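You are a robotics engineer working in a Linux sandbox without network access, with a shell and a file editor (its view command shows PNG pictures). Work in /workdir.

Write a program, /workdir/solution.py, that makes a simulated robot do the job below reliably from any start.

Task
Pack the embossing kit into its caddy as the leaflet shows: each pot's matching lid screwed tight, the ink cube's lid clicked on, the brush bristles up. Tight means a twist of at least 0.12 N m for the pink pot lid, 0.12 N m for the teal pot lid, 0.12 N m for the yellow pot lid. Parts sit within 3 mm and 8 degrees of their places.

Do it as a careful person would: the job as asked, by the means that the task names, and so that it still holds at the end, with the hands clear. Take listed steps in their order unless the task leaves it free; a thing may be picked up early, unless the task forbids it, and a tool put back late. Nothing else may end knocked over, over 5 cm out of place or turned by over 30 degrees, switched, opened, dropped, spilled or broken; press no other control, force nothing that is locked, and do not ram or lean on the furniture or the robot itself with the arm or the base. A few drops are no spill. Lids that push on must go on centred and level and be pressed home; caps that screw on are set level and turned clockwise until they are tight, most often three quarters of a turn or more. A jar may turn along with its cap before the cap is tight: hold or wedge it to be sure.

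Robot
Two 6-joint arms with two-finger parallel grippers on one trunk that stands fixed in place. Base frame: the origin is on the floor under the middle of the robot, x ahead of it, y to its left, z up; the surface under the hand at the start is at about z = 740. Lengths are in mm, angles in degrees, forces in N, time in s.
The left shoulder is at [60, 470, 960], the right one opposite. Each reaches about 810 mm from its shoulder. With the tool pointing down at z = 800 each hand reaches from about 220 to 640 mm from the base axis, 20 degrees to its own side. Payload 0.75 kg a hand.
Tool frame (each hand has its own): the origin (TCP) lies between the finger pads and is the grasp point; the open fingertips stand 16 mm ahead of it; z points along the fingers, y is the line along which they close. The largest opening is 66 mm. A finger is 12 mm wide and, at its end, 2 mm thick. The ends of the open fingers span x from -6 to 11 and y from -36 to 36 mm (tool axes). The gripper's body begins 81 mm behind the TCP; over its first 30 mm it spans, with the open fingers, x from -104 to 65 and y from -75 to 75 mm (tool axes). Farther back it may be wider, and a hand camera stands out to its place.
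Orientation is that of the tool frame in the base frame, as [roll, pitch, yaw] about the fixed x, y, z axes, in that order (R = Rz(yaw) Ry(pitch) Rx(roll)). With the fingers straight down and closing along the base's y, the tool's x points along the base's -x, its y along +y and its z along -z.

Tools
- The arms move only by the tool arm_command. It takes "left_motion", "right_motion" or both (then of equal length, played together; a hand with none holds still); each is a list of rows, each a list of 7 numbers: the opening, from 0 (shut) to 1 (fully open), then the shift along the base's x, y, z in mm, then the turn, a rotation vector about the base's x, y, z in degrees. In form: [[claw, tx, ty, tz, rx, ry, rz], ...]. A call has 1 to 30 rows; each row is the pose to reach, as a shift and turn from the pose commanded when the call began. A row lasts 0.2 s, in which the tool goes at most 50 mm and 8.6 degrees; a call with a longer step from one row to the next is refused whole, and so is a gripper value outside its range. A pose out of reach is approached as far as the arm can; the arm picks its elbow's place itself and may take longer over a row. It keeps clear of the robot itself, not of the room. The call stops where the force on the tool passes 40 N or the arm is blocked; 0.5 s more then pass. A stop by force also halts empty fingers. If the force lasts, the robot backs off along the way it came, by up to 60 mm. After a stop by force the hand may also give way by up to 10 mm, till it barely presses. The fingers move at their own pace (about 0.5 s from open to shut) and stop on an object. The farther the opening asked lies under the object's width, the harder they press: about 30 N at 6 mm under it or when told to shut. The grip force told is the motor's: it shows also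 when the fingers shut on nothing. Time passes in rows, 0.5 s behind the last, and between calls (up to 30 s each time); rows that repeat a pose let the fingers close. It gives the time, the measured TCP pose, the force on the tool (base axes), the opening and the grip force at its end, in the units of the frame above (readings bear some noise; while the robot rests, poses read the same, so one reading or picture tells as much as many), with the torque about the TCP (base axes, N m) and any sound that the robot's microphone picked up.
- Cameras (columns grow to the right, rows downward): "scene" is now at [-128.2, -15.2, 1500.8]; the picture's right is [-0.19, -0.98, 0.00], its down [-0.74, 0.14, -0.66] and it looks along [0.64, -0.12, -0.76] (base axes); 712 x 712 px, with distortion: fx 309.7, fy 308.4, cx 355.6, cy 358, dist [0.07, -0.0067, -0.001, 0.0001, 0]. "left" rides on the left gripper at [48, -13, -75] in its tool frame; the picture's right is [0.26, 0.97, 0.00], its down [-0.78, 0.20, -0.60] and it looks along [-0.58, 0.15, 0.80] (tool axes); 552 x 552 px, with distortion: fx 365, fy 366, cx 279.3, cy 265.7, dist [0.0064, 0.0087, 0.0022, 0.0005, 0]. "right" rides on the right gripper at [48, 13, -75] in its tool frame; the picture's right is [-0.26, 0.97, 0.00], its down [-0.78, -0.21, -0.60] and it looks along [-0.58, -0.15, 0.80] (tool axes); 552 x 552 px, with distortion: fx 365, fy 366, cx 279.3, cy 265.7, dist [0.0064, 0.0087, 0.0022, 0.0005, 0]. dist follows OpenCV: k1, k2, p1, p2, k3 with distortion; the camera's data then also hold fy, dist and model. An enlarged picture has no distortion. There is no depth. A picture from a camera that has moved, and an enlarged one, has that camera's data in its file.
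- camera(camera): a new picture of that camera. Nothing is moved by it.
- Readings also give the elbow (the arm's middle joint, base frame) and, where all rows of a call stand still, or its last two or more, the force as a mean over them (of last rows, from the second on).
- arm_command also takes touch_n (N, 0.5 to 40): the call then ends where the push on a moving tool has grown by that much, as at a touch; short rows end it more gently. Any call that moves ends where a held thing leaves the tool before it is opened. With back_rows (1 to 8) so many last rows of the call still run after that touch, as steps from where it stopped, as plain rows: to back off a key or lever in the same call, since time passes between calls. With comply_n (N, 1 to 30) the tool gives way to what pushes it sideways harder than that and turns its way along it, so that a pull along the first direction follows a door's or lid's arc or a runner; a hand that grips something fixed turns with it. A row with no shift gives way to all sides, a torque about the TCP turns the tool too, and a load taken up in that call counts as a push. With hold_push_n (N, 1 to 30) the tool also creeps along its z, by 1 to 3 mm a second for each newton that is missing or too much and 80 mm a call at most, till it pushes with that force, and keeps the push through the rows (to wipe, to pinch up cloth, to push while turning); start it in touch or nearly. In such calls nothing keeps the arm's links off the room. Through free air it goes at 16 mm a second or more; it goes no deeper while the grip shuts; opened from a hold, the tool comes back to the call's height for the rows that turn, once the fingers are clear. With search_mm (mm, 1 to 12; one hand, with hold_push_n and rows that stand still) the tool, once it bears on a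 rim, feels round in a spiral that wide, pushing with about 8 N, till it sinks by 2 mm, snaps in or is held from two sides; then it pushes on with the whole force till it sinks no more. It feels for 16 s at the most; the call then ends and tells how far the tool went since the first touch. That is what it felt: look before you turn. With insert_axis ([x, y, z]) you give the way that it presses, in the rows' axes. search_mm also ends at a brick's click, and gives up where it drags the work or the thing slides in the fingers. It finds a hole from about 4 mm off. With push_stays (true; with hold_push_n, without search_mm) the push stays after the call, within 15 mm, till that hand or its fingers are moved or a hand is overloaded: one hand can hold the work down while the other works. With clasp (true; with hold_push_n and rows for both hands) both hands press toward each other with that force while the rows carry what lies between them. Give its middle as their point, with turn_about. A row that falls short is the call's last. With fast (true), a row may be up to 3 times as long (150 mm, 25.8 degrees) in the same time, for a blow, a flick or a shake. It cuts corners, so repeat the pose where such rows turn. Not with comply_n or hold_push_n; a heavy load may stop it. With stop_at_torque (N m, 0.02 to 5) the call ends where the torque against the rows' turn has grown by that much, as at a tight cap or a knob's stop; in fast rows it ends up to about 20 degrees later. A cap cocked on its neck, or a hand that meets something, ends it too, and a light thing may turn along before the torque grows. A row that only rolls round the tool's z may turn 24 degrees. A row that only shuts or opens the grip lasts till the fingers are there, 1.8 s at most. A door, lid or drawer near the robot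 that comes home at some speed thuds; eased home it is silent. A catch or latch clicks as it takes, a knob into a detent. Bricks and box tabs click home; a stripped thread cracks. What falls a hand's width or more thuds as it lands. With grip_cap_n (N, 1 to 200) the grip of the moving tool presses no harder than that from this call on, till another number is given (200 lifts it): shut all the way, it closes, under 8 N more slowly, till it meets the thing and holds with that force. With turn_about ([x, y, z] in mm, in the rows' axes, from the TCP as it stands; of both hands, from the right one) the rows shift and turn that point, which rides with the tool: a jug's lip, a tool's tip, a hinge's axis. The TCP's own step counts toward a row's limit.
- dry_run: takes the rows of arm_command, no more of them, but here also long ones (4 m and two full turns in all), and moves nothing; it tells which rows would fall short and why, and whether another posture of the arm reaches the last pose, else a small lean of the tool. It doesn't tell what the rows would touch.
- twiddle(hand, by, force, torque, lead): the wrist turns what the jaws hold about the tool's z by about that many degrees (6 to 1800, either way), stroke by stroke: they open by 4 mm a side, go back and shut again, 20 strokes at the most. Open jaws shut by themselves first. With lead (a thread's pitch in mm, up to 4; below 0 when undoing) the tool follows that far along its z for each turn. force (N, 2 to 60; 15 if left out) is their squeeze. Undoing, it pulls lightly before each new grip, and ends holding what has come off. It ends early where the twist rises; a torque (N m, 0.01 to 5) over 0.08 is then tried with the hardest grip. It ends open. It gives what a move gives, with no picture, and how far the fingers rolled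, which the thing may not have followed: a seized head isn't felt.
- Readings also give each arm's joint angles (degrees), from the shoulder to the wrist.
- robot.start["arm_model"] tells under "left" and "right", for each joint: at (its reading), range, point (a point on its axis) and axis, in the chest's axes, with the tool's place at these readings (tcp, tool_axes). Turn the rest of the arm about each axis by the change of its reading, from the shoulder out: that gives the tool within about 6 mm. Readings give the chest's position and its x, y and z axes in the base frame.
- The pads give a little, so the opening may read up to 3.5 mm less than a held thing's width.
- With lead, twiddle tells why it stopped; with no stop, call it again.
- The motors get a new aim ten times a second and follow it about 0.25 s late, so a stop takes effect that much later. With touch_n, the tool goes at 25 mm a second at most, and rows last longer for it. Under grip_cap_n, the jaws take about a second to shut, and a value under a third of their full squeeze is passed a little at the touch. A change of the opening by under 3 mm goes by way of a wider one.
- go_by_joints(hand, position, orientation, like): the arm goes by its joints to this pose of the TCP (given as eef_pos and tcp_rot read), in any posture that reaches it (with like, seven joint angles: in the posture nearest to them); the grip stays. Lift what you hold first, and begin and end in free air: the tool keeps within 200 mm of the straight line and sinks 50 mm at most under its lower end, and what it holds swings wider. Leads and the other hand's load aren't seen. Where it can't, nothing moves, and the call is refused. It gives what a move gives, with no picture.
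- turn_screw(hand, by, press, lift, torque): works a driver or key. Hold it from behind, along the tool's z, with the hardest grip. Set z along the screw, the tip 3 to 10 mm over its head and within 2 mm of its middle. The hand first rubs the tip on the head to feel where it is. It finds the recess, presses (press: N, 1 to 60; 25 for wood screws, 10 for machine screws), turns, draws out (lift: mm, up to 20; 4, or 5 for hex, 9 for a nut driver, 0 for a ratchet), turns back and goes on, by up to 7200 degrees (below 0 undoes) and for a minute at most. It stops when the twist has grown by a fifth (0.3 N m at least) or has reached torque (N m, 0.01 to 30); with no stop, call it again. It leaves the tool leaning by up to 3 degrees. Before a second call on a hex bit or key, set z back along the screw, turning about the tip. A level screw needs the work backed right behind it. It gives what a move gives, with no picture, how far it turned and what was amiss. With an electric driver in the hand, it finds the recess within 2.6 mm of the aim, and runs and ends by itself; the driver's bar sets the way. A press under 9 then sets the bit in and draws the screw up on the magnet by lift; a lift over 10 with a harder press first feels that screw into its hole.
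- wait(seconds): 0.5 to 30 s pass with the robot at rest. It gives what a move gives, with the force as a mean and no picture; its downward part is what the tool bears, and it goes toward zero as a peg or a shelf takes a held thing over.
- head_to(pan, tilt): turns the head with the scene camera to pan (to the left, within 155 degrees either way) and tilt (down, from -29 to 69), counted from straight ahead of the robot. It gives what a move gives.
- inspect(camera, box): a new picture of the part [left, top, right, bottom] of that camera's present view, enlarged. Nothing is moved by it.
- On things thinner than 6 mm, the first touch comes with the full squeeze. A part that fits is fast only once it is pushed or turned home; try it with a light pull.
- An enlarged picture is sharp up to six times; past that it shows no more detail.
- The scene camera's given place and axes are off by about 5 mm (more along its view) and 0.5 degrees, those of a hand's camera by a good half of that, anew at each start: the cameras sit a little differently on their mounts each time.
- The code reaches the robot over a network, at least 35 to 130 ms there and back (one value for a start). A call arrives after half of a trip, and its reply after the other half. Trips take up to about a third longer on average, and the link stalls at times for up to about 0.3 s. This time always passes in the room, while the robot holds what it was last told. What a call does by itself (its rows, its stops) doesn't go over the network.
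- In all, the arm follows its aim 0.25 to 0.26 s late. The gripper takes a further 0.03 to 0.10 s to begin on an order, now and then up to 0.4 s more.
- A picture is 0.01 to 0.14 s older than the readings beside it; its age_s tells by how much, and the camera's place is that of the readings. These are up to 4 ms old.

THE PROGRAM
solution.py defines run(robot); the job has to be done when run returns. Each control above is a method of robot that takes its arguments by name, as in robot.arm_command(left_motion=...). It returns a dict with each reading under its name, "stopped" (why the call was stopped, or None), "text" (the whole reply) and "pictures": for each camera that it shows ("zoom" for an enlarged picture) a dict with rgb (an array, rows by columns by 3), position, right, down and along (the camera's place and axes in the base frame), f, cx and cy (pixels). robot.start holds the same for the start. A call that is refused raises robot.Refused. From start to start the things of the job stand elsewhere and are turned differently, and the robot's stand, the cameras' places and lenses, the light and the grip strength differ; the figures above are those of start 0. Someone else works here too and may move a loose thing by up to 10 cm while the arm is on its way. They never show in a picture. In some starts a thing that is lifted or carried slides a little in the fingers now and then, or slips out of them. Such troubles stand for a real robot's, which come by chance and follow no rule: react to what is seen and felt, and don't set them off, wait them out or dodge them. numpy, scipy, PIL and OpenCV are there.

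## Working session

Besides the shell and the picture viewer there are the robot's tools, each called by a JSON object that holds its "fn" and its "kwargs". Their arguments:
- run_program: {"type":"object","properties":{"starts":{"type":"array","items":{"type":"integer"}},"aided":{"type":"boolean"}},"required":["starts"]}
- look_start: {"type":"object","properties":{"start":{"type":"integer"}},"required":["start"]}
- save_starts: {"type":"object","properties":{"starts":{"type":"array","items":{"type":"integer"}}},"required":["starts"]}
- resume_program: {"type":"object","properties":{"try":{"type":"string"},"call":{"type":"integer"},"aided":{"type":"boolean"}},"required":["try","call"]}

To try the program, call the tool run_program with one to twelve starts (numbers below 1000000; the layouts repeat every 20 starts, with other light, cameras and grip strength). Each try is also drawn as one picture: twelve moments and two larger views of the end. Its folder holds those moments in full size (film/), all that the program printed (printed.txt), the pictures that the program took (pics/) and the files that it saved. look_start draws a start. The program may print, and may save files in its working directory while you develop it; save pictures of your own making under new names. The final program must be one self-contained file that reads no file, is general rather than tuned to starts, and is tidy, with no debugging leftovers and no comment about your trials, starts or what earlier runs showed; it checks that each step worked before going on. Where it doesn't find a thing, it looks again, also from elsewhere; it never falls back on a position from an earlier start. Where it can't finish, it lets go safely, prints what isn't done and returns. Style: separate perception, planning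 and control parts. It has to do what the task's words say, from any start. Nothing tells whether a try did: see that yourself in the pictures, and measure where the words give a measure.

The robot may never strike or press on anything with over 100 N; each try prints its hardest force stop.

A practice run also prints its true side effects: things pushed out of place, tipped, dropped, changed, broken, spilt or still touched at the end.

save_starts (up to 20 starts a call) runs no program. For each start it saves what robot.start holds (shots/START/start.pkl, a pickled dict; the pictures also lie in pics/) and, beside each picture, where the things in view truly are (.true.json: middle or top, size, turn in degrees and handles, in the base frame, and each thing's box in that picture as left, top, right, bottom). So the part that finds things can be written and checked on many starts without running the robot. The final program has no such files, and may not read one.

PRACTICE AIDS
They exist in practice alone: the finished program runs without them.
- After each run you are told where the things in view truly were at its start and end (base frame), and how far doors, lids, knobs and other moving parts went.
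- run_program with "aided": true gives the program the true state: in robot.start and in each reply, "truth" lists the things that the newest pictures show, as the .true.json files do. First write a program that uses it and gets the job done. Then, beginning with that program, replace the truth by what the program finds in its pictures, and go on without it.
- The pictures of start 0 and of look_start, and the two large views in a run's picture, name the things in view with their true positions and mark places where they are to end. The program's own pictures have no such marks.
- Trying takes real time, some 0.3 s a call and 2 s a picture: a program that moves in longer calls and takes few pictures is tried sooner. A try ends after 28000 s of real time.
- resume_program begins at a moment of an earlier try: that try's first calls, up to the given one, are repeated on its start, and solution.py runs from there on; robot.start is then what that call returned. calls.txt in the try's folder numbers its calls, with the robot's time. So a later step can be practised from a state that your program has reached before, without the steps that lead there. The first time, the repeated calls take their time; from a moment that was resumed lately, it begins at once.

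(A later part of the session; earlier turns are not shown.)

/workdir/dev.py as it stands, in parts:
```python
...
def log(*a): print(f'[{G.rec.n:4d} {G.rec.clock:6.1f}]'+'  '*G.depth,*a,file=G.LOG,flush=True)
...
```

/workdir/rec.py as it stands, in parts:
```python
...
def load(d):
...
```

```bash
cd /workdir && cat src/g_plan.py
```

```text
# ---------------------------------------------------------------- planning

# Joint ranges that keep clear of the stops, the stretched elbow and the straight wrist.
LOWEST, HIGHEST = np.array([-170, -60, 27, -100, 19, -168]), np.array([170, 68, 150, 100, 120, 168])
DOWNWARD = np.diag([-1.0, 1, -1])
MOST_TILT = 62
SLACK = 13          # how much wider than a part the fingers open
BERTH = 10          # the room that is kept on the way
STRIDE = 6          # degrees from one pose of a stroke to the next


class Hold(NamedTuple):
    """A way to hold a part: with which arm, and the tool's pose in the part's frame."""
    part: Part
    reach: "Reach"
    grasp: np.ndarray
    cost: float = 0.0

    @property
    def cage(self):
        return apply(inverse(self.grasp), self.part.cage)


class Stroke(NamedTuple):
    """A way to turn a lid: with which arm, and through which poses relative to the lid's centre."""
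    reach: "Reach"
    tools: list
    cost: float


def grasp_at(part, pitch):
    """The tool's pose in a part's frame when it holds the part at a slant."""
    slant = np.radians(pitch)
    tip = np.array([PADS[0] + 3 * np.clip(2 * np.sin(slant), -1, 1), 0, FINGERTIP])
    pinch = tip - part.bite * np.array([np.sin(slant), 0, max(abs(np.cos(slant)), 0.75)])
    return pose(part.grip, turn(-Y * pitch) @ DOWNWARD) @ pose(-pinch)


def touch_at(lid, pitch, yaw=0):
    """The tool's pose in a lid's frame when both fingertips bear on its top at a slant."""
    tip = np.array([np.interp(pitch, [-1, 0, 1], [-1.6, 0, 8.4]), 0, FINGERTIP])
    return pose(-lid.foot, turn(Z * yaw) @ turn(-Y * pitch) @ DOWNWARD) @ pose(-tip)


def on_lid(lid, tools):
    return [nudged(tool, lid.frame[:3, 3]) for tool in tools]


def way_up(tool):
    """The steepest direction in which the open fingers slide off what is between them."""
    return unit(Z - tool[2, 1] * tool[:3, 1])


def raised(tool, height):
    return nudged(tool, way_up(tool) * height)


class Reach:
    """What one arm can get at, and by which way."""

    def __init__(self, world, model):
        self.world, self.model = world, model
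        self.parked = model.joints(pose(model.chain.shoulder + [200, 0, 60], DOWNWARD))

    def balls(self, gap, load=None):
        """Centres and radii of balls that cover the hand, in the tool frame."""
        balls = [(*corner, 0.8 + length / 15) for length in (0, 10, 22, 35, 50, 70) for side in (1, -1)
                 for corner in finger_corners(gap, side, length)[4:]]
        balls += [(x, y, -101, 30) for x in (-15, 15) for y in (-55, 0, 55)]
        balls += [(52, self.model.mount[1, 3], -82, 24), (-82, 0, -105, 38), (-50, 0, -125, 33),
                  (0, 0, -140, 53), (0, 0, -200, 53)]
        return np.array(balls + ([(*point, 2) for point in load.cage[::6]] if load else []))

    def room(self, tools, balls, *ignored):
        """The free distance round each ball at each pose of the tool."""
        return self.world.distance([apply(tool, balls[:, :3]) for tool in tools], *ignored) - balls[:, 3]

    def strain(self, tool):
        """How awkward a pose of the tool is for the arm; infinite if it can't be taken."""
        tilt = 180 - lean(tool)
        if tilt > MOST_TILT:
            return np.inf
        q = self.model.joints(tool)
        margins = np.minimum(q - LOWEST, HIGHEST - q) / [5, 2, 6, 8, 7, 8]
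        if margins.min() < 0:
            return np.inf
        tightness = 1.5 * np.exp(-margins) + 4 * np.exp(-3 * margins)
        return (tilt / 45) ** 2 + tightness.sum() + np.sum((q[[3, 5]] / 250) ** 2)

    def postures(self, tools, part, give):
        """The cost of each pose at a part, and that pose raised by up to so much until the hand is clear."""
        balls, rises = self.balls(part.width + SLACK), np.arange(0, give + 0.1, 0.75)
        for tool in tools:
            cost = self.strain(tool)
            if cost < np.inf:
                room = self.room([raised(tool, rise) for rise in (*rises, give + 4, 25)], balls, part)
                clear = room[:-2].min(1) > 0
                rise = rises[np.argmax(clear)]
                cost += rise / 6 + np.exp(-room[-2:].min() / 2.5) if clear.any() else np.inf
                tool = raised(tool, rise)
            yield cost, tool

    def posture(self, hold, frame, give, near=None):
        """The cost and the tool's pose of the best way to hold a part in a pose, preferably near another."""
        options = self.postures([frame @ like @ hold.grasp for like in hold.part.likes], hold.part, give)
        if near is not None:
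            options = [(cost + np.linalg.norm(step_between(near, tool)[3:]) / 15, tool) for cost, tool in options]
        return min(options, key=lambda option: option[0])

    def joints(self, tool):
        return np.clip(self.model.joints(tool), LOWEST - 3, HIGHEST + 1)

    def path(self, start, goal, gap, load=None, berth=BERTH):
        """Joint angles that lead up, across and down again, no higher than is needed."""
        ends, balls = [self.model.tool(start), self.model.tool(goal)], self.balls(gap, load)
        for level in min(end[2, 3] for end in ends) + np.arange(0, 330, 12):
            up, down = ([q, *(self.joints(raised(end, rise)) for rise in np.arange(level - end[2, 3], 0.1, -12)[::-1])]
                        for q, end in zip((start, goal), ends))
            across = np.linspace(up[-1], down[-1], int(np.abs((down[-1] - up[-1]) / [1, 1, 2, 3, 3, 6]).max()) + 2)
            if self.room(map(self.model.tool, across), balls).min() > berth:
                return np.array([*up, *across, *down[::-1]])
        raise Setback(f"the {self.model.side} hand has no free way")

    def viewpoint(self, tool, point, gap, load=None):
        """Joint angles at which the hand, turned as in a pose, sees a point past its fingers and its load."""
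        ahead, distance = (20, 110) if load else (2, 55)
        for more in range(0, 150, 10):
            q = self.joints(pose(point, tool[:3, :3]) @ pose([-ahead, 0, -distance - more]))
            if self.room([self.model.tool(q)], self.balls(gap, load)).min() > BERTH + 4:
                return q
        raise Setback(f"the {self.model.side} hand has no place to look from")

    def lookouts(self, point, distance):
        """Joint angles from which the camera sees a point, each as unlike those before it as can be."""
        aiming = pose(-Z * distance, turn(-X * 14)) @ inverse(self.model.mount)
        tools = [pose(point, turn(Z * bearing) @ turn(Y * slant) @ DOWNWARD @ turn(Z * roll)) @ aiming
                 for bearing, slant, roll in grid(range(0, 360, 30), (5, 25, 45), range(0, 360, 30))]
        tools = sorted((tool for tool in tools if self.strain(tool) < 2), key=self.strain)
        rooms = self.room(tools, self.balls(OPENING)).min(1) if tools else []
        options = np.array([self.joints(tool) for tool, room in zip(tools, rooms) if room > 45])
        unlike = np.full(len(options), np.inf)
        for _ in options:
            q = options[np.argmax(unlike)]
            unlike = np.minimum(unlike, np.linalg.norm((options - q) * [2, 2, 1, 1, 1, 0.6], axis=1))
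            yield q

    def long_strokes(self, lid):
        """For each slant of the hand, its longest clockwise turn on a lid."""
        for pitch in range(-40, 60, 10):
            tools = [touch_at(lid, pitch, -yaw) for yaw in range(0, 360, STRIDE)]
            costs = np.array([cost for cost, _ in self.postures(on_lid(lid, tools), lid, 0)])
            joints = np.array([self.model.joints(tool) for tool in on_lid(lid, tools)])
            steps = np.roll(joints, -1, 0) - joints
            # The shoulder must not rise in such a stroke: its friction would upset the pressure on the lid.
            smooth = (costs + np.roll(costs, -1) < np.inf) & (np.abs(steps).max(1) < 18) & (steps[:, 1] > -0.2)
            runs = [np.argmin(np.roll(smooth, -first)) for first in range(len(tools))]
            strides = min(max(runs) - 1, 45)
            chosen = (np.argmax(runs) + (max(runs) - strides) // 2 + np.arange(strides + 1)) % len(tools)
            if strides > 2:
                cost = 1.2 * abs(pitch) + 5 * np.median(costs[chosen]) - min(strides * STRIDE, 100)
                yield Stroke(self, [tools[i] for i in chosen], cost)

    def firm_strokes(self, lid):
        """Short turns in which the hand swings upright about the line from the shoulder to the lid.

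        That levers the arm up against the friction of its joints, which about doubles the pressure on the lid.
        """
        x, y, z = unit(lid.frame[:3, 3] - self.model.chain.shoulder)
        bearing, yaws = np.degrees(np.arctan2(y, x)), np.arange(36, -1, -STRIDE)
        along = np.hypot(x, y) * np.cos(np.radians(yaws))
        for slant in range(15, 45, 5):
            sines = np.minimum(np.sin(np.radians(slant) - np.arcsin(z)) / np.hypot(along, z), 1)
            pitches = np.degrees(np.arcsin(sines) + np.arctan2(z, along))
            tools = [touch_at(lid, pitch, bearing + yaw) for yaw, pitch in zip(yaws, pitches)]
            cost = max(cost for cost, _ in self.postures(on_lid(lid, tools), lid, 0))
            stretch = max(62 - self.model.joints(on_lid(lid, tools)[0])[2], 0)
            if cost < np.inf:
                yield Stroke(self, tools, cost + stretch / 10 + abs(slant - 20) / 25)


TAKING, LEAVING = 3, 6      # how far above its best height a part may be gripped, and let go


def all_holds(part, reaches):
    return [Hold(part, reach, grasp_at(part, pitch), min(((pitch - part.pitch) / (25 if part.pitch else 90)) ** 2, 3))
            for reach in reaches for pitch in range(-180, 180, 10)]


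def usable(holds, frame, give):
    """Those holds that also work with the part in this pose, the cheapest first."""
    holds = [hold._replace(cost=hold.cost + hold.reach.posture(hold, frame, give)[0]) for hold in holds]
    return sorted((hold for hold in holds if hold.cost < np.inf), key=lambda hold: hold.cost)


def free_spots(world, part, reaches, count):
    """Bare spots of the board that lie well for some arms."""
    spots = apply(world.board.frame, grid(range(-110, 111, 20), range(-320, 321, 20), [world.board.height / 2]))
    room = world.distance(spots + Z * 10, world.board, part, table=False)
    span = np.array([np.linalg.norm((spots - reach.model.chain.shoulder)[:, :2], axis=1) for reach in reaches])
    merit = np.where(room > part.radius + 12, room - np.abs(span - 480).max(0) / 3, -np.inf)
    for _ in range(count):
        best = spots[np.argmax(merit)]
        if merit.max() > -np.inf:
            yield best
        merit[np.linalg.norm(spots - best, axis=1) < 50] = -np.inf


def route(world, reaches, holds, direct=True):
    """The best of some holds, and where to set the part down on its way; None if it goes straight to its place."""
    part, place = holds[0].part, world.place_of(holds[0].part)
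    moves = [(hold.cost, hold, None) for hold in usable(holds, place, LEAVING)[:1] if direct]
    if moves and moves[0][0] < 4:
        return moves[0][1:]
    onward = usable(all_holds(part, reaches), place, LEAVING)
    spots = [*free_spots(world, part, [holds[0].reach, onward[0].reach], 5)] if onward else []
    upright = [part.resting(spot, turn(Z * yaw)) for spot in spots for yaw in range(0, 1 if part.round else 90, 30)]
    lying = [part.resting(spot, turn(Z * yaw) @ turn(Y * 90)) for spot in spots[:3] for yaw in range(0, 360, 30)]
    if part is world.brush:
        upright = world.sockets(part)[1:]
    for rests in (upright, lying):
        for rest in rests:
            for arrival in usable(holds, rest, LEAVING)[:1]:
                moves += [(arrival.cost + hold.cost + 2, arrival, rest) for hold in usable(onward, rest, TAKING)[:1]]
        if moves:
            return min(moves, key=lambda move: move[0])[1:]
        onward += [hold for rest in upright[:2] for hold in usable(all_holds(part, reaches), rest, LEAVING)]
    raise Setback(f"the {part.name} can't be brought to its place")
```

```bash
cd /workdir && cat dev.py | head -150; cat t5.py t14.py; cat rel.py; ls runs/046_start42 | head -30
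```

```text
# ======== development harness (not part of the final program)
import pickle, time as _time, traceback, base64
np.set_printoptions(precision=2,suppress=True,linewidth=220)
TN={'caddy':'kit caddy','board':'embossing kit project board','leaflet':'embossing kit leaflet','basket':'shirt basket','brush stand':'brush stand','brush':'dusting brush','ink cube':'mini ink cube','ink cube lid':'ink cube lid'}
for _c in POWDERS: TN[_c+' pot']=_c+' powder pot'; TN[_c+' lid']=_c+' pot lid'
class G: FITS=None; rec=None; depth=0; LOG=None; job=None; save=True; hook=None; stop_steps=None; resume=None
def log(*a): print(f'[{G.rec.n:4d} {G.rec.clock:6.1f}]'+'  '*G.depth,*a,file=G.LOG,flush=True)
class Rec:
    def __init__(s,robot):
        s.r=robot; s.start=robot.start; s.Refused=robot.Refused; s.n=0; s.truth={}; s.f=open('rec.pkl','wb') if G.save else None; s.clock=0; G.rec=s; s.note('start',{},robot.start)
    def note(s,name,kw,r):
        for t in r.get('truth',[]): s.truth[t['name']]=t
        s.clock=r.get('clock',s.clock)
        if s.f:
            d=dict(r); d['pictures']={k:dict(p,rgb=None) for k,p in r.get('pictures',{}).items()}
            pickle.dump((name,kw,d),s.f); s.f.flush()
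        extra=[l for l in r['text'].split('\n') if not l.startswith(('stops so','clock','left_','right_','chest','head','left joints','right joints'))]
        if name not in('camera','inspect','start') and extra: log('>>',extra)
    def __getattr__(s,name):
        def call(**kw):
            s.n+=1
            try: r=getattr(s.r,name)(**kw)
            except s.Refused as e:
                if s.f: pickle.dump((name,kw,{'refused':str(e),'pictures':{}}),s.f)
                raise
            s.note(name,kw,r); return r
        return call
def tru(thing):
    t=G.rec.truth.get(TN.get(thing.name))
    return t and (np.array(t['centre']),t['yaw'],t['tilt'])
def in_caddy(thing):
    t,c=tru(thing),tru(G.job.world.caddy)
    if not t or not c: return None
    return turn(-Z*c[1])@(t[0]-c[0])
def err(thing,frame=None):
    frame=thing.frame if frame is None else frame
    if frame is None: return 'None'
    t=tru(thing); s=f'at {frame[:3,3].round(1)} lean {lean(frame):.1f}'
    if not t: return s
    if thing is G.job.world.caddy or G.job.world.caddy.frame is None: return s+f' yaw {np.degrees(np.arctan2(frame[1,0],frame[0,0])):.1f} TRUE {t}'
    return s+f' ERR {(apply(inverse(G.job.world.caddy.frame),frame[:3,3])-in_caddy(thing)).round(1)} tilt {t[2]}'
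def show(v):
    if isinstance(v,Thing): return v.name
    if isinstance(v,Hold): return f'Hold({v.part.name},{v.reach.model.side},pitch {np.degrees(np.arctan2(v.grasp[2,0],-v.grasp[2,2])):.0f},cost {v.cost:.1f})'
    if isinstance(v,Stroke): return f'Stroke({v.reach.model.side} pitch {np.degrees(np.arctan2(v.tools[-1][2,0],-v.tools[-1][2,2])):.0f} angle {STRIDE*(len(v.tools)-1)})'
    if isinstance(v,Hand): return v.arm.side
    if isinstance(v,np.ndarray): return f'<{v[:3,3].round(1)} lean {lean(v):.0f}>' if v.shape==(4,4) else str(v.round(2)) if v.size<8 else f'array{v.shape}'
    if isinstance(v,float): return f'{v:.3f}'
    if isinstance(v,(tuple,list)): return '('+', '.join(map(show,v[:4]))+')'
    return str(v)[:40]
def trace(cls,name,after=None,quiet=False):
    f=getattr(cls,name)
    def g(self,*a,**k):
        if not quiet: log(name,getattr(self,'side',show(self) if isinstance(self,Hand) else ''),*map(show,a))
        G.depth+=1; t=_time.process_time()
        try: r=f(self,*a,**k)
        except Setback as e:
            if not hasattr(e,'told'): e.told=1; log('!!',name,e)
            raise
        finally: G.depth-=1
        if after: log('  =',name,after(self,r,*a),f'({_time.process_time()-t:.1f}s)')
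        if G.hook: G.hook(name,self,r,*a)
        return r
    setattr(cls,name,g)
def state(job):
    return dict(things={t.name:(t.frame,{k:v for k,v in vars(t).items() if k in('fastened','turned','heights')}) for t in job.world.things},head=(job.head.wide.frame,job.head.gain),
        hands=[(h.arm.model.errors,h.arm.command,h.arm.opening,h.arm.anchored,h.camera.gains,h.calibrated,h.origin,h.load and (h.load.part.name,h.load.grasp)) for h in job.hands],
        replies=[dict(h.arm.reply,pictures={}) for h in job.hands],
        start={k:({c:dict(p,rgb=p['rgb'].shape) for c,p in v.items()} if k=='pictures' else v) for k,v in job.robot.start.items()})
def restore(robot,st):
    now=robot.start
    robot.start=dict(st['start'],pictures={c:dict(p,rgb=np.full(p['rgb'],100,'u1')) for c,p in st['start']['pictures'].items()})
    job=Job(robot); named={t.name:t for t in job.world.things}
    for n,(f,d) in st['things'].items(): named[n].frame=f; vars(named[n]).update(d); 'loose' in d and vars(named[n]).update(fastened=bool(named[n].under) and not d['loose'])
    for p in job.world.parts:
        if not isinstance(p.heights,dict): p.heights={}
    job.head.wide.frame,job.head.gain=st['head']
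    for h,s in zip(job.hands,st['hands']):
        h.arm.model.errors,h.arm.command,h.arm.opening,h.arm.anchored,h.camera.gains,h.calibrated,h.origin,l=s; h.arm.reply=now
        h.load=l and Hold(named[l[0]],h.reach,l[1])
    for h,r in zip(job.hands,st.get('replies',[])): h.arm.reply=r
    return job
def instrument():
    global fit_thing
    ft=fit_thing
    def fit_thing(*a,**k):
        G.fit=ft(*a,**k); G.fits.append(G.fit); del G.fits[:-12]; return G.fit
    G.fits=[]
    fq=lambda f:f'sup {f.support:.2f} like {f.likeness:.2f} shown {f.shown:.2f} doubt {f.doubt:.2f}'
    for n in('carry','carry_on','fasten','hunt'): trace(Job,n)
    for n in('calibrate','pick','put','hover','click_on','run_down','tighten','put_back'): trace(Hand,n)
    trace(Hand,'go',lambda s,r,q:f'{s.arm.side} q {q.round(0)} miss {(s.arm.joints-q).round(2)}',True)
    trace(Hand,'come_down',lambda s,r,g,*a:f'miss {step_between(g,s.arm.tool).round(1)}',True)
    trace(Arm,'grip',lambda s,r,o:f'gap {s.gap} force {s.reading("gripper_force")}',True)
    trace(Hand,'let_go',lambda s,r,p:f'true {tru(p)} in caddy {in_caddy(p)}'+(f' rel {(tru(p.under)[1]-tru(p)[1])%360} turned {p.turned}' if p.under and tru(p) else ''),True)
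    trace(Arm,'twist',lambda s,r,*a:f'{r}',True)
    trace(Arm,'home_in',lambda s,r,g,p,t:f'miss {(apply(s.tool,p)-apply(g,p)).round(2)}',True)
    trace(Arm,'lower',lambda s,r,g,p,*a:f'{a} left {r:.1f} miss {(apply(s.tool,p)-apply(g,p)).round(2)} turn {step_between(g,s.tool)[3:].round(1)} F {s.reading("ft_force")}',True)
    trace(Arm,'press',lambda s,r,p,f,*a:f'{f:.1f} at {apply(s.tool,p).round(1)} F {s.reading("ft_force")} M {s.reading("moment")} q {s.joints.round(0)}',True)
    trace(HandCamera,'measure',lambda s,r,t,*a:f'{t.name} {fq(G.fit)} {err(t)}',True)
    trace(HandCamera,'grasp_on',lambda s,r,l:f'change {step_between(inverse(l.grasp),inverse(r)).round(1)} sup {[round(float(f.support),2) for f in G.fits[-7:]]} {err(l.part,s.tool@inverse(r))}',True)
    trace(HandCamera,'calibrate',lambda s,r:f'{r} {fq(G.fit)} errors {s.model.errors.round(1)} worst {np.abs(s.misses()).max() if s.sightings else 0:.1f}',True)
    trace(HeadCamera,'survey',lambda s,r:''.join(f'\n{"":20}{t.name:13} {"sits" if t in s.world.parts and s.world.sits(t) else "    "} {err(t)}' for t in [s.world.caddy,s.world.stand,*s.world.parts]),True)
    def keep(name):
        f=getattr(HandCamera,name)
        def g(self,*a):
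            if G.FITS: pickle.dump((name,G.rec.n,self.model.side,self.gap,getattr(a[0],'name',None),state(G.job),dict(G.rec.truth)),G.FITS); G.FITS.flush()
            return f(self,*a)
        setattr(HandCamera,name,g)
    keep('measure'); keep('grasp_on')
    step=Job.step
    def step2(self):
        if G.save: pickle.dump(state(self),open(f'state_{G.rec.n}.pkl','wb'))
        if G.stop_steps is not None:
            G.stop_steps-=1
            if G.stop_steps<0: return False
        if G.rec.n>1450: return False
        log('STEP'); return step(self)
    Job.step=step2
def run(robot):
    G.LOG=G.LOG or open('log.txt','w'); G.FITS=open('fits.pkl','wb'); instrument(); rec=Rec(robot)
    try:
        G.job=restore(rec,pickle.loads(base64.b64decode(G.resume))) if G.resume else Job(rec)
        G.job.run()
    except Exception:
        log(traceback.format_exc()); print(traceback.format_exc()[-700:])
    print('calls',rec.n,'clock',rec.clock,'cpu',round(_time.process_time()))
"""t5.py [-a] try[:call]... : redo the recorded hand-camera fits with the present code; prints the poor ones (-a: all), draws them -> v/o.png"""
import os; os.environ['OMP_NUM_THREADS']='1'
exec(open('replay.py').read()); cv2.setNumThreads(1)
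from multiprocessing import Pool
instrument(); G.LOG=open('/dev/null','w'); G.save=False
def cases(d):
    f=open(f'runs/{d}/fits.pkl','rb')
    while True:
        try: yield pickle.load(f)
        except EOFError: return
C={}
def prepare(d,case):
    kind,n,side,gap,name,st,truth=case
    if d not in C: C.clear(); C[d]=load(d)
    while C[d][n][0]!='camera': n-=1
    rec=Rec(Replay(C[d],n-1,n)); rec.n=n-1; rec.truth=truth; job=G.job=restore(rec,st); h=job.hands[side=='right']; h.camera.look(gap)
    return job,h,(h.load.part if kind=='grasp_on' else next(t for t in job.world.things if t.name==name))
def one(a):
    d,case=a; kind,n=case[:2]; job,h,th=prepare(d,case); cam=h.camera; t=tru(th); t0=time.time(); msg=''
    try:
        if kind=='measure': before=th.frame; cam.measure(th,h.load); frame=th.frame
        else: before=cam.tool@inverse(h.load.grasp); frame=cam.tool@inverse(cam.grasp_on(h.load))
    except Setback as e: frame=before; msg='FAIL'
    e=frame[:3,3]-t[0]; s=1.2; im=canvas(cam.view,s); draw(cam.view,th,frame,im,s=s,r=14); cv2.putText(im,f'{d[:3]} {n}',(5,25),0,.8,(255,255,255),2)
    return d,n,kind,th.name,e,lean(frame)-t[2],f'{d} {n} {kind} {th.name} {msg} lean {lean(frame):.1f}/{t[2]} moved {np.linalg.norm(step_between(before,frame)[:3]):.1f} sup {[round(float(f.support),2) for f in G.fits[-(2 if kind=="measure" else 7):]]} {time.time()-t0:.1f}s',im
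if __name__=='__main__':
    todo=[]
    for a in sys.argv[1:]:
        if a!='-a':
            d,_,c=a.partition(':'); todo+=[(d,k) for k in cases(d) if not c or str(k[1]) in c.split(',')]
    with Pool(2) as p: res=p.map(one,todo,8)
    ims=[]; E=[]
    for d,n,kind,name,e,dl,line,im in res:
        e=e-np.median([r[4] for r in res if r[0]==d],0)*(len(res)>9); E.append([*e,dl])
        if '-a' in sys.argv or 'FAIL' in line or np.linalg.norm(e)>3.3 or abs(dl)>3.6: print(e.round(1),line); ims.append(im)
    print(len(res),'fits; mean abs',np.minimum(np.abs(E),5).mean(0))
    ims=[cv2.resize(i,(480,480),interpolation=cv2.INTER_AREA) for i in ims[:12]]; n=min(len(ims),2 if len(ims)<5 else 3 if len(ims)<10 else 4)
    while n and len(ims)%n: ims.append(ims[0]*0)
    if n: cv2.imwrite('v/o.png',np.vstack([np.hstack(ims[i:i+n]) for i in range(0,len(ims),n)]))
"""t14.py try:call,call... : measure cases: raw crop, samples by support, colour names -> v/a.png"""
import sys; A=sys.argv[1:]; sys.argv=['x']
exec(open('t5.py').read().split("if __name__")[0])
cols=[]
for a in A:
    d,_,c=a.partition(':')
    for k in cases(d):
        if str(k[1]) in c.split(',') and k[0]=='measure':
            job,h,th=prepare(d,k); cam=h.camera; v=cam.clear_view(*([h.load.cage] if h.load else [])); w=job.world
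            try: cam.measure(th,h.load); f=th.frame
            except Setback: f=G.fits[-1].frame
            print(d,k[1],th.name,v.gain,[(round(float(x.support),2),round(float(x.likeness),2),round(float(x.shown),2)) for x in G.fits[-2:]])
            e=in_view(v,f,th.edges(apply(inverse(f),v.eye)),w.besides(th,w.board)); _,miss,sure,vis=edge_equations(v,f,e,2); s=2
            raw=canvas(v,s); im=raw.copy()
            for u,su,vi,wt in zip(v.pixels(apply(f,e[:,:3])),sure,vis,e[:,12]):
                cv2.circle(im,tuple(((u+.5)*s).astype(int).tolist()),1+int(wt>.25)+int(wt>.8),(255,0,0) if not vi else (0,255,0) if su>.5 else (0,0,255),-1)
            u=np.clip((v.pixels(f[:3,3])*s).astype(int)-170,0,1104-340); cols.append(np.vstack([x[u[1]:u[1]+340,u[0]:u[0]+340] for x in(raw,im,cv2.resize(PAL[v.colours],None,fx=2,fy=2,interpolation=0))]))
cv2.imwrite('v/a.png',np.hstack(cols))
"""rel.py try... : per lid: total thread angle at the end, strokes, setbacks; per try caddy drift"""
import sys,re,glob
for a in sys.argv[1:]:
  for f in sorted(glob.glob(f'runs/{a}*/log.txt')):
    print('==',f.split('/')[1]); cur=None; D={}; mode=None
    for l in open(f):
        m=re.search(r'\] +(pick|run_down|tighten|click_on) \w+ (?:Hold\()?(\w+ \w+)',l)
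        if m: mode,cur=m[1],m[2]
        if m and mode in('run_down','tighten'): D.setdefault(cur,[]).append(re.search(r'Stroke\((.*)\)',l)[1].replace('pitch ','p').replace('angle ','a'))
        m=re.search(r'rel ([\d.]+) turned',l)
        if m and cur and 'cube' not in cur:
            if mode=='pick': D[cur]=[float(m[1])]
            else: D[cur].append(float(m[1]))
        if '!!' in l or 'Trace' in l or '>>' in l and 'snap' not in l: print('  ',re.sub(' +',' ',l.strip())[:170])
    for k,v in D.items():
        t=0; r0=v[0]; o=[]
        for r in v[1:]:
            if isinstance(r,str): o.append(f'[{r}]')
            elif not isinstance(r0,str): t+=(r-r0+20)%360-20; r0=r; o.append(f'{t:.0f}')
        print('  ',k,*o)
calls.txt
film
film.png
fits.pkl
log.txt
pics
printed.txt
rec.pkl
solution.py
state_0.pkl
state_119.pkl
state_151.pkl
state_189.pkl
state_253.pkl
state_299.pkl
state_31.pkl
state_337.pkl
state_398.pkl
state_450.pkl
state_470.pkl
state_477.pkl
state_484.pkl
state_505.pkl
state_538.pkl
state_56.pkl
state_598.pkl
state_647.pkl
state_677.pkl
state_714.pkl
state_751.pkl
```

```bash
cd /workdir && sed -n 1,60p runs/046_start42/log.txt | cut -c1-220
```

```text
[   0    0.0] STEP
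[   3    8.5]   = go left q [  0. -30. 126.   0.  84.   0.] miss [-0.27  0.27 -0.08  0.1   0.12 -0.08] (0.0s)
[   6   13.5]   = go right q [  0. -30. 126.   0.  84.   0.] miss [ 0.07  0.17 -0.06  0.1   0.09  0.06] (0.0s)
[  13   13.5]   = survey 
                    caddy              at [ 486.7 -164.4  760. ] lean 0.1 yaw 81.3 TRUE (array([ 483., -167.,  760.]), 81.0, 0)
                    brush stand        at [ 423.7 -487.1  759.9] lean 0.0 ERR [0.3 1.8 0. ] tilt 0
                    pink pot           at [280.5 -42.4 773. ] lean 0.0 ERR [ 2.2 -1.  -0.3] tilt 0
                    teal pot           at [461.6  10.  773. ] lean 0.1 ERR [ 0.8 -1.7 -0.1] tilt 0
                    yellow pot         at [536.6 115.7 773. ] lean 0.0 ERR [ 0.2 -2.2 -0.1] tilt 0
                    pink lid           at [ 506.8 -461.2  755. ] lean 0.0 ERR [-0.2  1.4  0.2] tilt 0
                    teal lid           at [ 314.6 -152.6  755. ] lean 0.0 ERR [ 1.7 -0.7 -0.2] tilt 0
                    yellow lid         at [ 303.3 -287.8  755. ] lean 0.0 ERR [ 1.5  0.3 -0.2] tilt 0
                    ink cube           at [427.1 122.3 763.2] lean 0.0 ERR [ 1.3 -2.7 -0. ] tilt 0
                    ink cube lid       at [ 291.5 -467.7  755. ] lean 0.0 ERR [ 1.4  2.  -0.1] tilt 0
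                    brush              at [ 423.4 -486.8  802.5] lean 0.1 ERR [ 0.5  2.2 -0.4] tilt 0 (11.2s)
[  13   13.5] calibrate left
[  15   37.1]     = go left q [-55.  49.  44.  -2.  64.  21.] miss [ 0.08 -0.3   0.58 -0.08 -0.1  -0.14] (0.0s)
[  16   37.1]     = calibrate True sup 0.93 like 0.62 shown 0.98 doubt 0.00 errors [-0.2 -0.1 -0.1 -0.2 -0.9  4.2 -0.1  3.1  0.  -0.3  1.1 -0.8 -0.  -0.1  0. ] worst 0.1 (0.3s)
[  18   47.4]     = go left q [ -47.   46.   55.  -31.   41. -138.] miss [-0.04  0.52  0.12  0.34  0.41 -0.27] (0.0s)
[  19   47.4]     = calibrate True sup 0.99 like 0.77 shown 0.98 doubt 0.00 errors [ 0.3  0.  -0.1 -0.5 -1.2  5.  -3.7  1.2  0.1 -0.4  1.3 -0.9  0.2 -0.   0. ] worst 0.8 (0.3s)
[  22   64.4]     = go left q [-60.  41.  65.  21.  31. 149.] miss [ 0.    0.66  0.03  0.09  0.09 -0.46] (0.0s)
[  23   64.4]     = calibrate True sup 0.95 like 0.55 shown 0.95 doubt 0.00 errors [-0.4  0.3 -0.5  0.  -1.3  4.2  0.4  6.   0.2 -0.4  1.6 -1.   0.4  0.   0. ] worst 1.0 (0.4s)
[  25   77.9]     = go left q [ -71.   58.   34.   26.   59. -116.] miss [ 0.09 -0.06  0.12 -0.09 -0.12  0.29] (0.0s)
[  26   77.9]     = calibrate True sup 0.87 like 0.59 shown 0.94 doubt 0.00 errors [-0.2  0.5 -0.7 -0.  -1.2  4.3 -1.1  5.4  1.3 -0.4  1.5 -1.   0.3 -0.   0. ] worst 1.2 (0.4s)
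[  27   82.3]     = go left q [-44.  41.  72. -55.  43. -15.] miss [-0.02  0.85 -0.3   0.38  0.28 -0.22] (0.0s)
[  28   82.3]     = calibrate True sup 0.93 like 0.77 shown 0.98 doubt 0.00 errors [-0.2  0.5 -0.6 -0.1 -1.2  4.4 -1.3  5.   2.4 -0.4  1.5 -1.   0.3  0.   0. ] worst 1.4 (0.4s)
[  30   92.7]     = go left q [-65.  38.  79.  55.  32.  51.] miss [ 0.11 -0.18  0.06 -0.32  0.25  0.24] (0.0s)
[  31   92.7]     = calibrate True sup 0.95 like 0.74 shown 0.97 doubt 0.00 errors [-0.3  0.6 -0.7 -0.  -1.2  4.3 -0.6  5.7  2.4 -0.4  1.6 -1.   0.4 -0.   0. ] worst 1.5 (0.4s)
[  31   92.7] STEP
[  33  102.4]   = go left q [  0. -30. 126.   0.  84.   0.] miss [-0.    0.44 -0.22  0.   -0.02  0.3 ] (0.0s)
[  36  102.4]   = survey 
                    caddy              at [ 486.7 -164.4  760. ] lean 0.1 yaw 81.3 TRUE (array([ 483., -167.,  760.]), 81.0, 0)
                    brush stand        at [ 423.7 -487.1  759.9] lean 0.0 ERR [0.3 1.8 0. ] tilt 0
                    pink pot           at [280.5 -42.4 773. ] lean 0.0 ERR [ 2.2 -1.  -0.3] tilt 0
                    teal pot           at [461.7  10.  773. ] lean 0.0 ERR [ 0.8 -1.7 -0.1] tilt 0
                    yellow pot         at [536.5 115.7 773. ] lean 0.0 ERR [ 0.1 -2.2 -0.1] tilt 0
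                    pink lid           at [ 506.8 -461.2  755. ] lean 0.0 ERR [-0.2  1.4  0.2] tilt 0
                    teal lid           at [ 314.6 -152.6  755. ] lean 0.0 ERR [ 1.7 -0.7 -0.3] tilt 0
                    yellow lid         at [ 303.3 -287.8  755. ] lean 0.0 ERR [ 1.5  0.3 -0.2] tilt 0
                    ink cube           at [427.2 122.3 763.2] lean 0.0 ERR [ 1.4 -2.7 -0. ] tilt 0
                    ink cube lid       at [ 291.5 -467.7  755. ] lean 0.0 ERR [ 1.4  2.  -0.1] tilt 0
                    brush              at [ 423.4 -486.8  802.5] lean 0.1 ERR [ 0.6  2.2 -0.4] tilt 0 (1.2s)
[  36  102.4] calibrate right
[  37  109.2]     = go right q [37. 21. 84. -0. 72. -8.] miss [-0.04 -0.36  0.35 -0.21 -0.11  0.16] (0.0s)
[  38  109.2]     = calibrate True sup 0.93 like 0.62 shown 0.91 doubt 0.00 errors [ 0.3  0.1 -0.  -2.8 -0.5  1.9  1.6  9.2 -0.1 -0.8  0.7  2.4  0.1  0.   0. ] worst 0.3 (0.3s)
[  40  120.7]     = go right q [  7.  13. 123.  78.  38. 119.] miss [ 0.03  0.49 -0.18 -0.03  0.05 -0.1 ] (0.0s)
[  41  120.7]     = calibrate True sup 0.93 like 0.72 shown 0.98 doubt 0.00 errors [ 0.6  0.1  0.  -3.3 -0.6  2.3  1.1  8.3  0.1 -0.6  0.4  2.5 -0.2 -0.1  0. ] worst 0.3 (0.3s)
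[  45  142.5]     = go right q [  67.   20.  111.  -67.   49. -150.] miss [-0.09 -0.15 -0.13  0.42 -0.15  0.41] (0.1s)
[  46  142.5]     = calibrate True sup 0.92 like 0.64 shown 1.00 doubt 0.00 errors [ 0.7  0.3 -0.3 -3.3 -0.7  2.5 -0.3  7.2 -0.1 -0.6  0.5  2.5 -0.1 -0.1  0. ] worst 0.8 (0.3s)
[  49  160.2]     = go right q [13. 53. 39. 40. 99. 96.] miss [ 0.03  0.15 -0.26 -0.31 -0.07 -0.24] (0.0s)
[  50  160.2]     = calibrate True sup 0.96 like 0.72 shown 0.97 doubt 0.00 errors [ 0.7  0.3 -0.2 -3.3 -0.7  2.6  0.5  6.9  0.2 -0.6  0.5  2.5 -0.1 -0.1  0. ] worst 1.0 (0.3s)
[  52  170.6]     = go right q [ 68.  55.  53. -49. 105. -27.] miss [-0.11  0.05 -0.05  0.42 -0.06  0.03] (0.0s)
[  53  170.6]     = calibrate True sup 0.90 like 0.63 shown 0.98 doubt 0.00 errors [ 0.7  0.3 -0.2 -3.3 -0.7  2.5 -0.   7.2  0.2 -0.6  0.5  2.4 -0.1 -0.   0. ] worst 1.2 (0.4s)
[  55  178.6]     = go right q [  12.   34.   75.   29.   71. -158.] miss [-0.01  0.48 -0.15 -0.27  0.11 -0.1 ] (0.0s)
[  56  178.6]     = calibrate True sup 0.95 like 0.65 shown 0.94 doubt 0.00 errors [ 0.7  0.3 -0.2 -3.3 -0.7  2.5 -0.1  7.2  0.3 -0.6  0.5  2.4 -0.1 -0.   0. ] worst 1.1 (0.4s)
[  56  178.6] STEP
[  58  188.1]   = go right q [  0. -30. 126.   0.  84.   0.] miss [-0.11  0.12 -0.12  0.2  -0.2  -0.33] (0.0s)
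[  61  188.1]   = survey 
                    caddy              at [ 486.7 -164.3  760. ] lean 0.1 yaw 81.3 TRUE (array([ 483., -167.,  760.]), 81.0, 0)
                    brush stand        at [ 423.7 -487.1  759.9] lean 0.0 ERR [0.3 1.8 0. ] tilt 0
```

```bash
cd /workdir && cat > drift.py <<'EOF'
"""drift.py try... : where the caddy / board / stand truly moved, by action"""
import sys,re,glob,pickle,numpy as np
from collections import defaultdict
for a in [x for x in sys.argv[1:] if x!='-v']:
  for d in sorted(glob.glob(f'runs/{a}*')):
    acts=[]
    for l in open(d+'/log.txt'):
        m=re.match(r'\[ *(\d+) +[\d.]+\] +(pick|put|run_down|tighten|click_on|calibrate|put_back) (.*)',l)
        if m: acts.append((int(m[1]),m[2],m[3][:50]))
    f=open(d+'/rec.pkl','rb'); n=-1; last={}; first={}; tot=defaultdict(lambda:np.zeros(3))
    while True:
        try: name,kw,r=pickle.load(f)
        except EOFError: break
        n+=1
        for t in r.get('truth',[]):
            if t['name'] in('kit caddy','embossing kit project board','brush stand'):
                p=np.r_[t['centre'][:2],t['yaw']]; k=t['name'].split()[-1]; first.setdefault(k,p)
                if k in last:
                    dd=p-last[k]; dd[2]=(dd[2]+180)%360-180
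                    if np.abs(dd).max()>0:
                        act=[x for x in acts if x[0]<n-3][-1:] or [(0,'','')]
                        tot[k,act[0][1]]+=dd
                        if '-v' in sys.argv and np.abs(dd).max()>1: print('   ',n,k,dd,act[0])
                last[k]=p
    print(d[5:],{k:(last[k]-first[k]).tolist() for k in last}, '|', ' '.join(f'{k[1]}{v.astype(int).tolist()}' for k,v in tot.items() if k[0]=='caddy'))
EOF
python drift.py -v 046_start42; python drift.py 044 045 046
```

```text
    246 caddy [ -9. -15.  -2.] (195, 'run_down', 'right pink lid Stroke(right pitch 0 angle 270)')
    591 caddy [-7. -9.  0.] (544, 'run_down', 'right yellow lid Stroke(right pitch 0 angle 270)')
046_start42 {'caddy': [-21.0, -26.0, -2.0], 'board': [-1.0, 0.0, 0.0], 'stand': [-1.0, 0.0, 0.0]} | put[3, -1, 1] run_down[-21, -25, -2] tighten[-3, 0, -1]
044_start40 {'caddy': [-2.0, -13.0, -1.0], 'board': [-1.0, 0.0, 0.0], 'stand': [0.0, 0.0, 0.0]} | put[5, -1, -1] tighten[-2, -2, 0] run_down[-5, -10, 0]
044_start41 {'caddy': [-7.0, 9.0, 0.0], 'board': [-1.0, 1.0, 0.0], 'stand': [-2.0, 1.0, 0.0]} | put[0, 0, 0] run_down[-4, 5, 0] tighten[-3, 4, 0]
044_start49 {'caddy': [-3.0, -11.0, -2.0], 'stand': [0.0, 0.0, 0.0], 'board': [0.0, 0.0, 0.0]} | put[-1, -6, -1] run_down[-1, -3, -1] tighten[-1, -1, 0] click_on[0, -1, 0]
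045_start43 {'caddy': [2.0, 1.0, -1.0], 'board': [0.0, 0.0, 0.0], 'stand': [3.0, 14.0, -1.0]} | put[4, 1, 0] run_down[0, 1, -1] tighten[-2, -1, 0]
045_start47 {'caddy': [-9.0, -6.0, 0.0], 'board': [-1.0, 0.0, 0.0], 'stand': [0.0, 0.0, 0.0]} | pick[0, 0, -1] put[-1, 5, 2] run_down[-6, -9, 1] tighten[-2, -2, -2]
045_start48 {'caddy': [30.0, -8.0, -2.0], 'board': [2.0, -2.0, 0.0], 'stand': [-1.0, -3.0, 0.0]} | pick[2, 0, 0] put[30, -8, -2] run_down[-2, 1, 0] tighten[0, -1, 0]
045_start57 {'caddy': [1.0, 8.0, 0.0], 'stand': [-1.0, -1.0, 0.0], 'board': [0.0, 0.0, 0.0]} | put[4, 8, 0] run_down[-2, 0, 0] tighten[-1, 0, 0]
045_start79 {'caddy': [-3.0, 0.0, 0.0], 'board': [0.0, 0.0, 0.0], 'stand': [-2.0, -1.0, 0.0]} | put[2, 0, 1] run_down[-2, 1, 0] tighten[-3, -1, -1]
046_start42 {'caddy': [-21.0, -26.0, -2.0], 'board': [-1.0, 0.0, 0.0], 'stand': [-1.0, 0.0, 0.0]} | put[3, -1, 1] run_down[-21, -25, -2] tighten[-3, 0, -1]
046_start43 {'caddy': [-3.0, -4.0, -2.0], 'board': [-1.0, 0.0, 0.0], 'stand': [-1.0, 0.0, 0.0]} | put[2, -2, 0] run_down[-3, -1, -2] tighten[-2, -1, 0]
046_start44 {'caddy': [-16.0, 7.0, -1.0], 'board': [0.0, 0.0, 0.0], 'stand': [0.0, 1.0, 0.0]} | put[2, -3, -1] pick[-1, 0, 0] run_down[-16, 10, 0] tighten[-1, 0, 0]
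046_start45 {'caddy': [-1.0, 7.0, 0.0], 'stand': [-1.0, 0.0, 0.0], 'board': [-1.0, 0.0, 0.0]} | put[3, 8, 2] tighten[-3, 0, -1] run_down[-1, -1, -1]
046_start46 {'caddy': [-1.0, -5.0, 0.0], 'stand': [0.0, 0.0, 0.0], 'board': [0.0, 0.0, 0.0]} | put[1, -5, 1] tighten[-3, -2, 0] run_down[1, 2, -1]
046_start48 {'caddy': [6.0, 14.0, -2.0], 'board': [0.0, 0.0, 0.0], 'stand': [-2.0, -1.0, 0.0]} | put[10, 13, -2] pick[-1, 0, 0] run_down[-2, 2, 0] tighten[-1, -1, 0]
```

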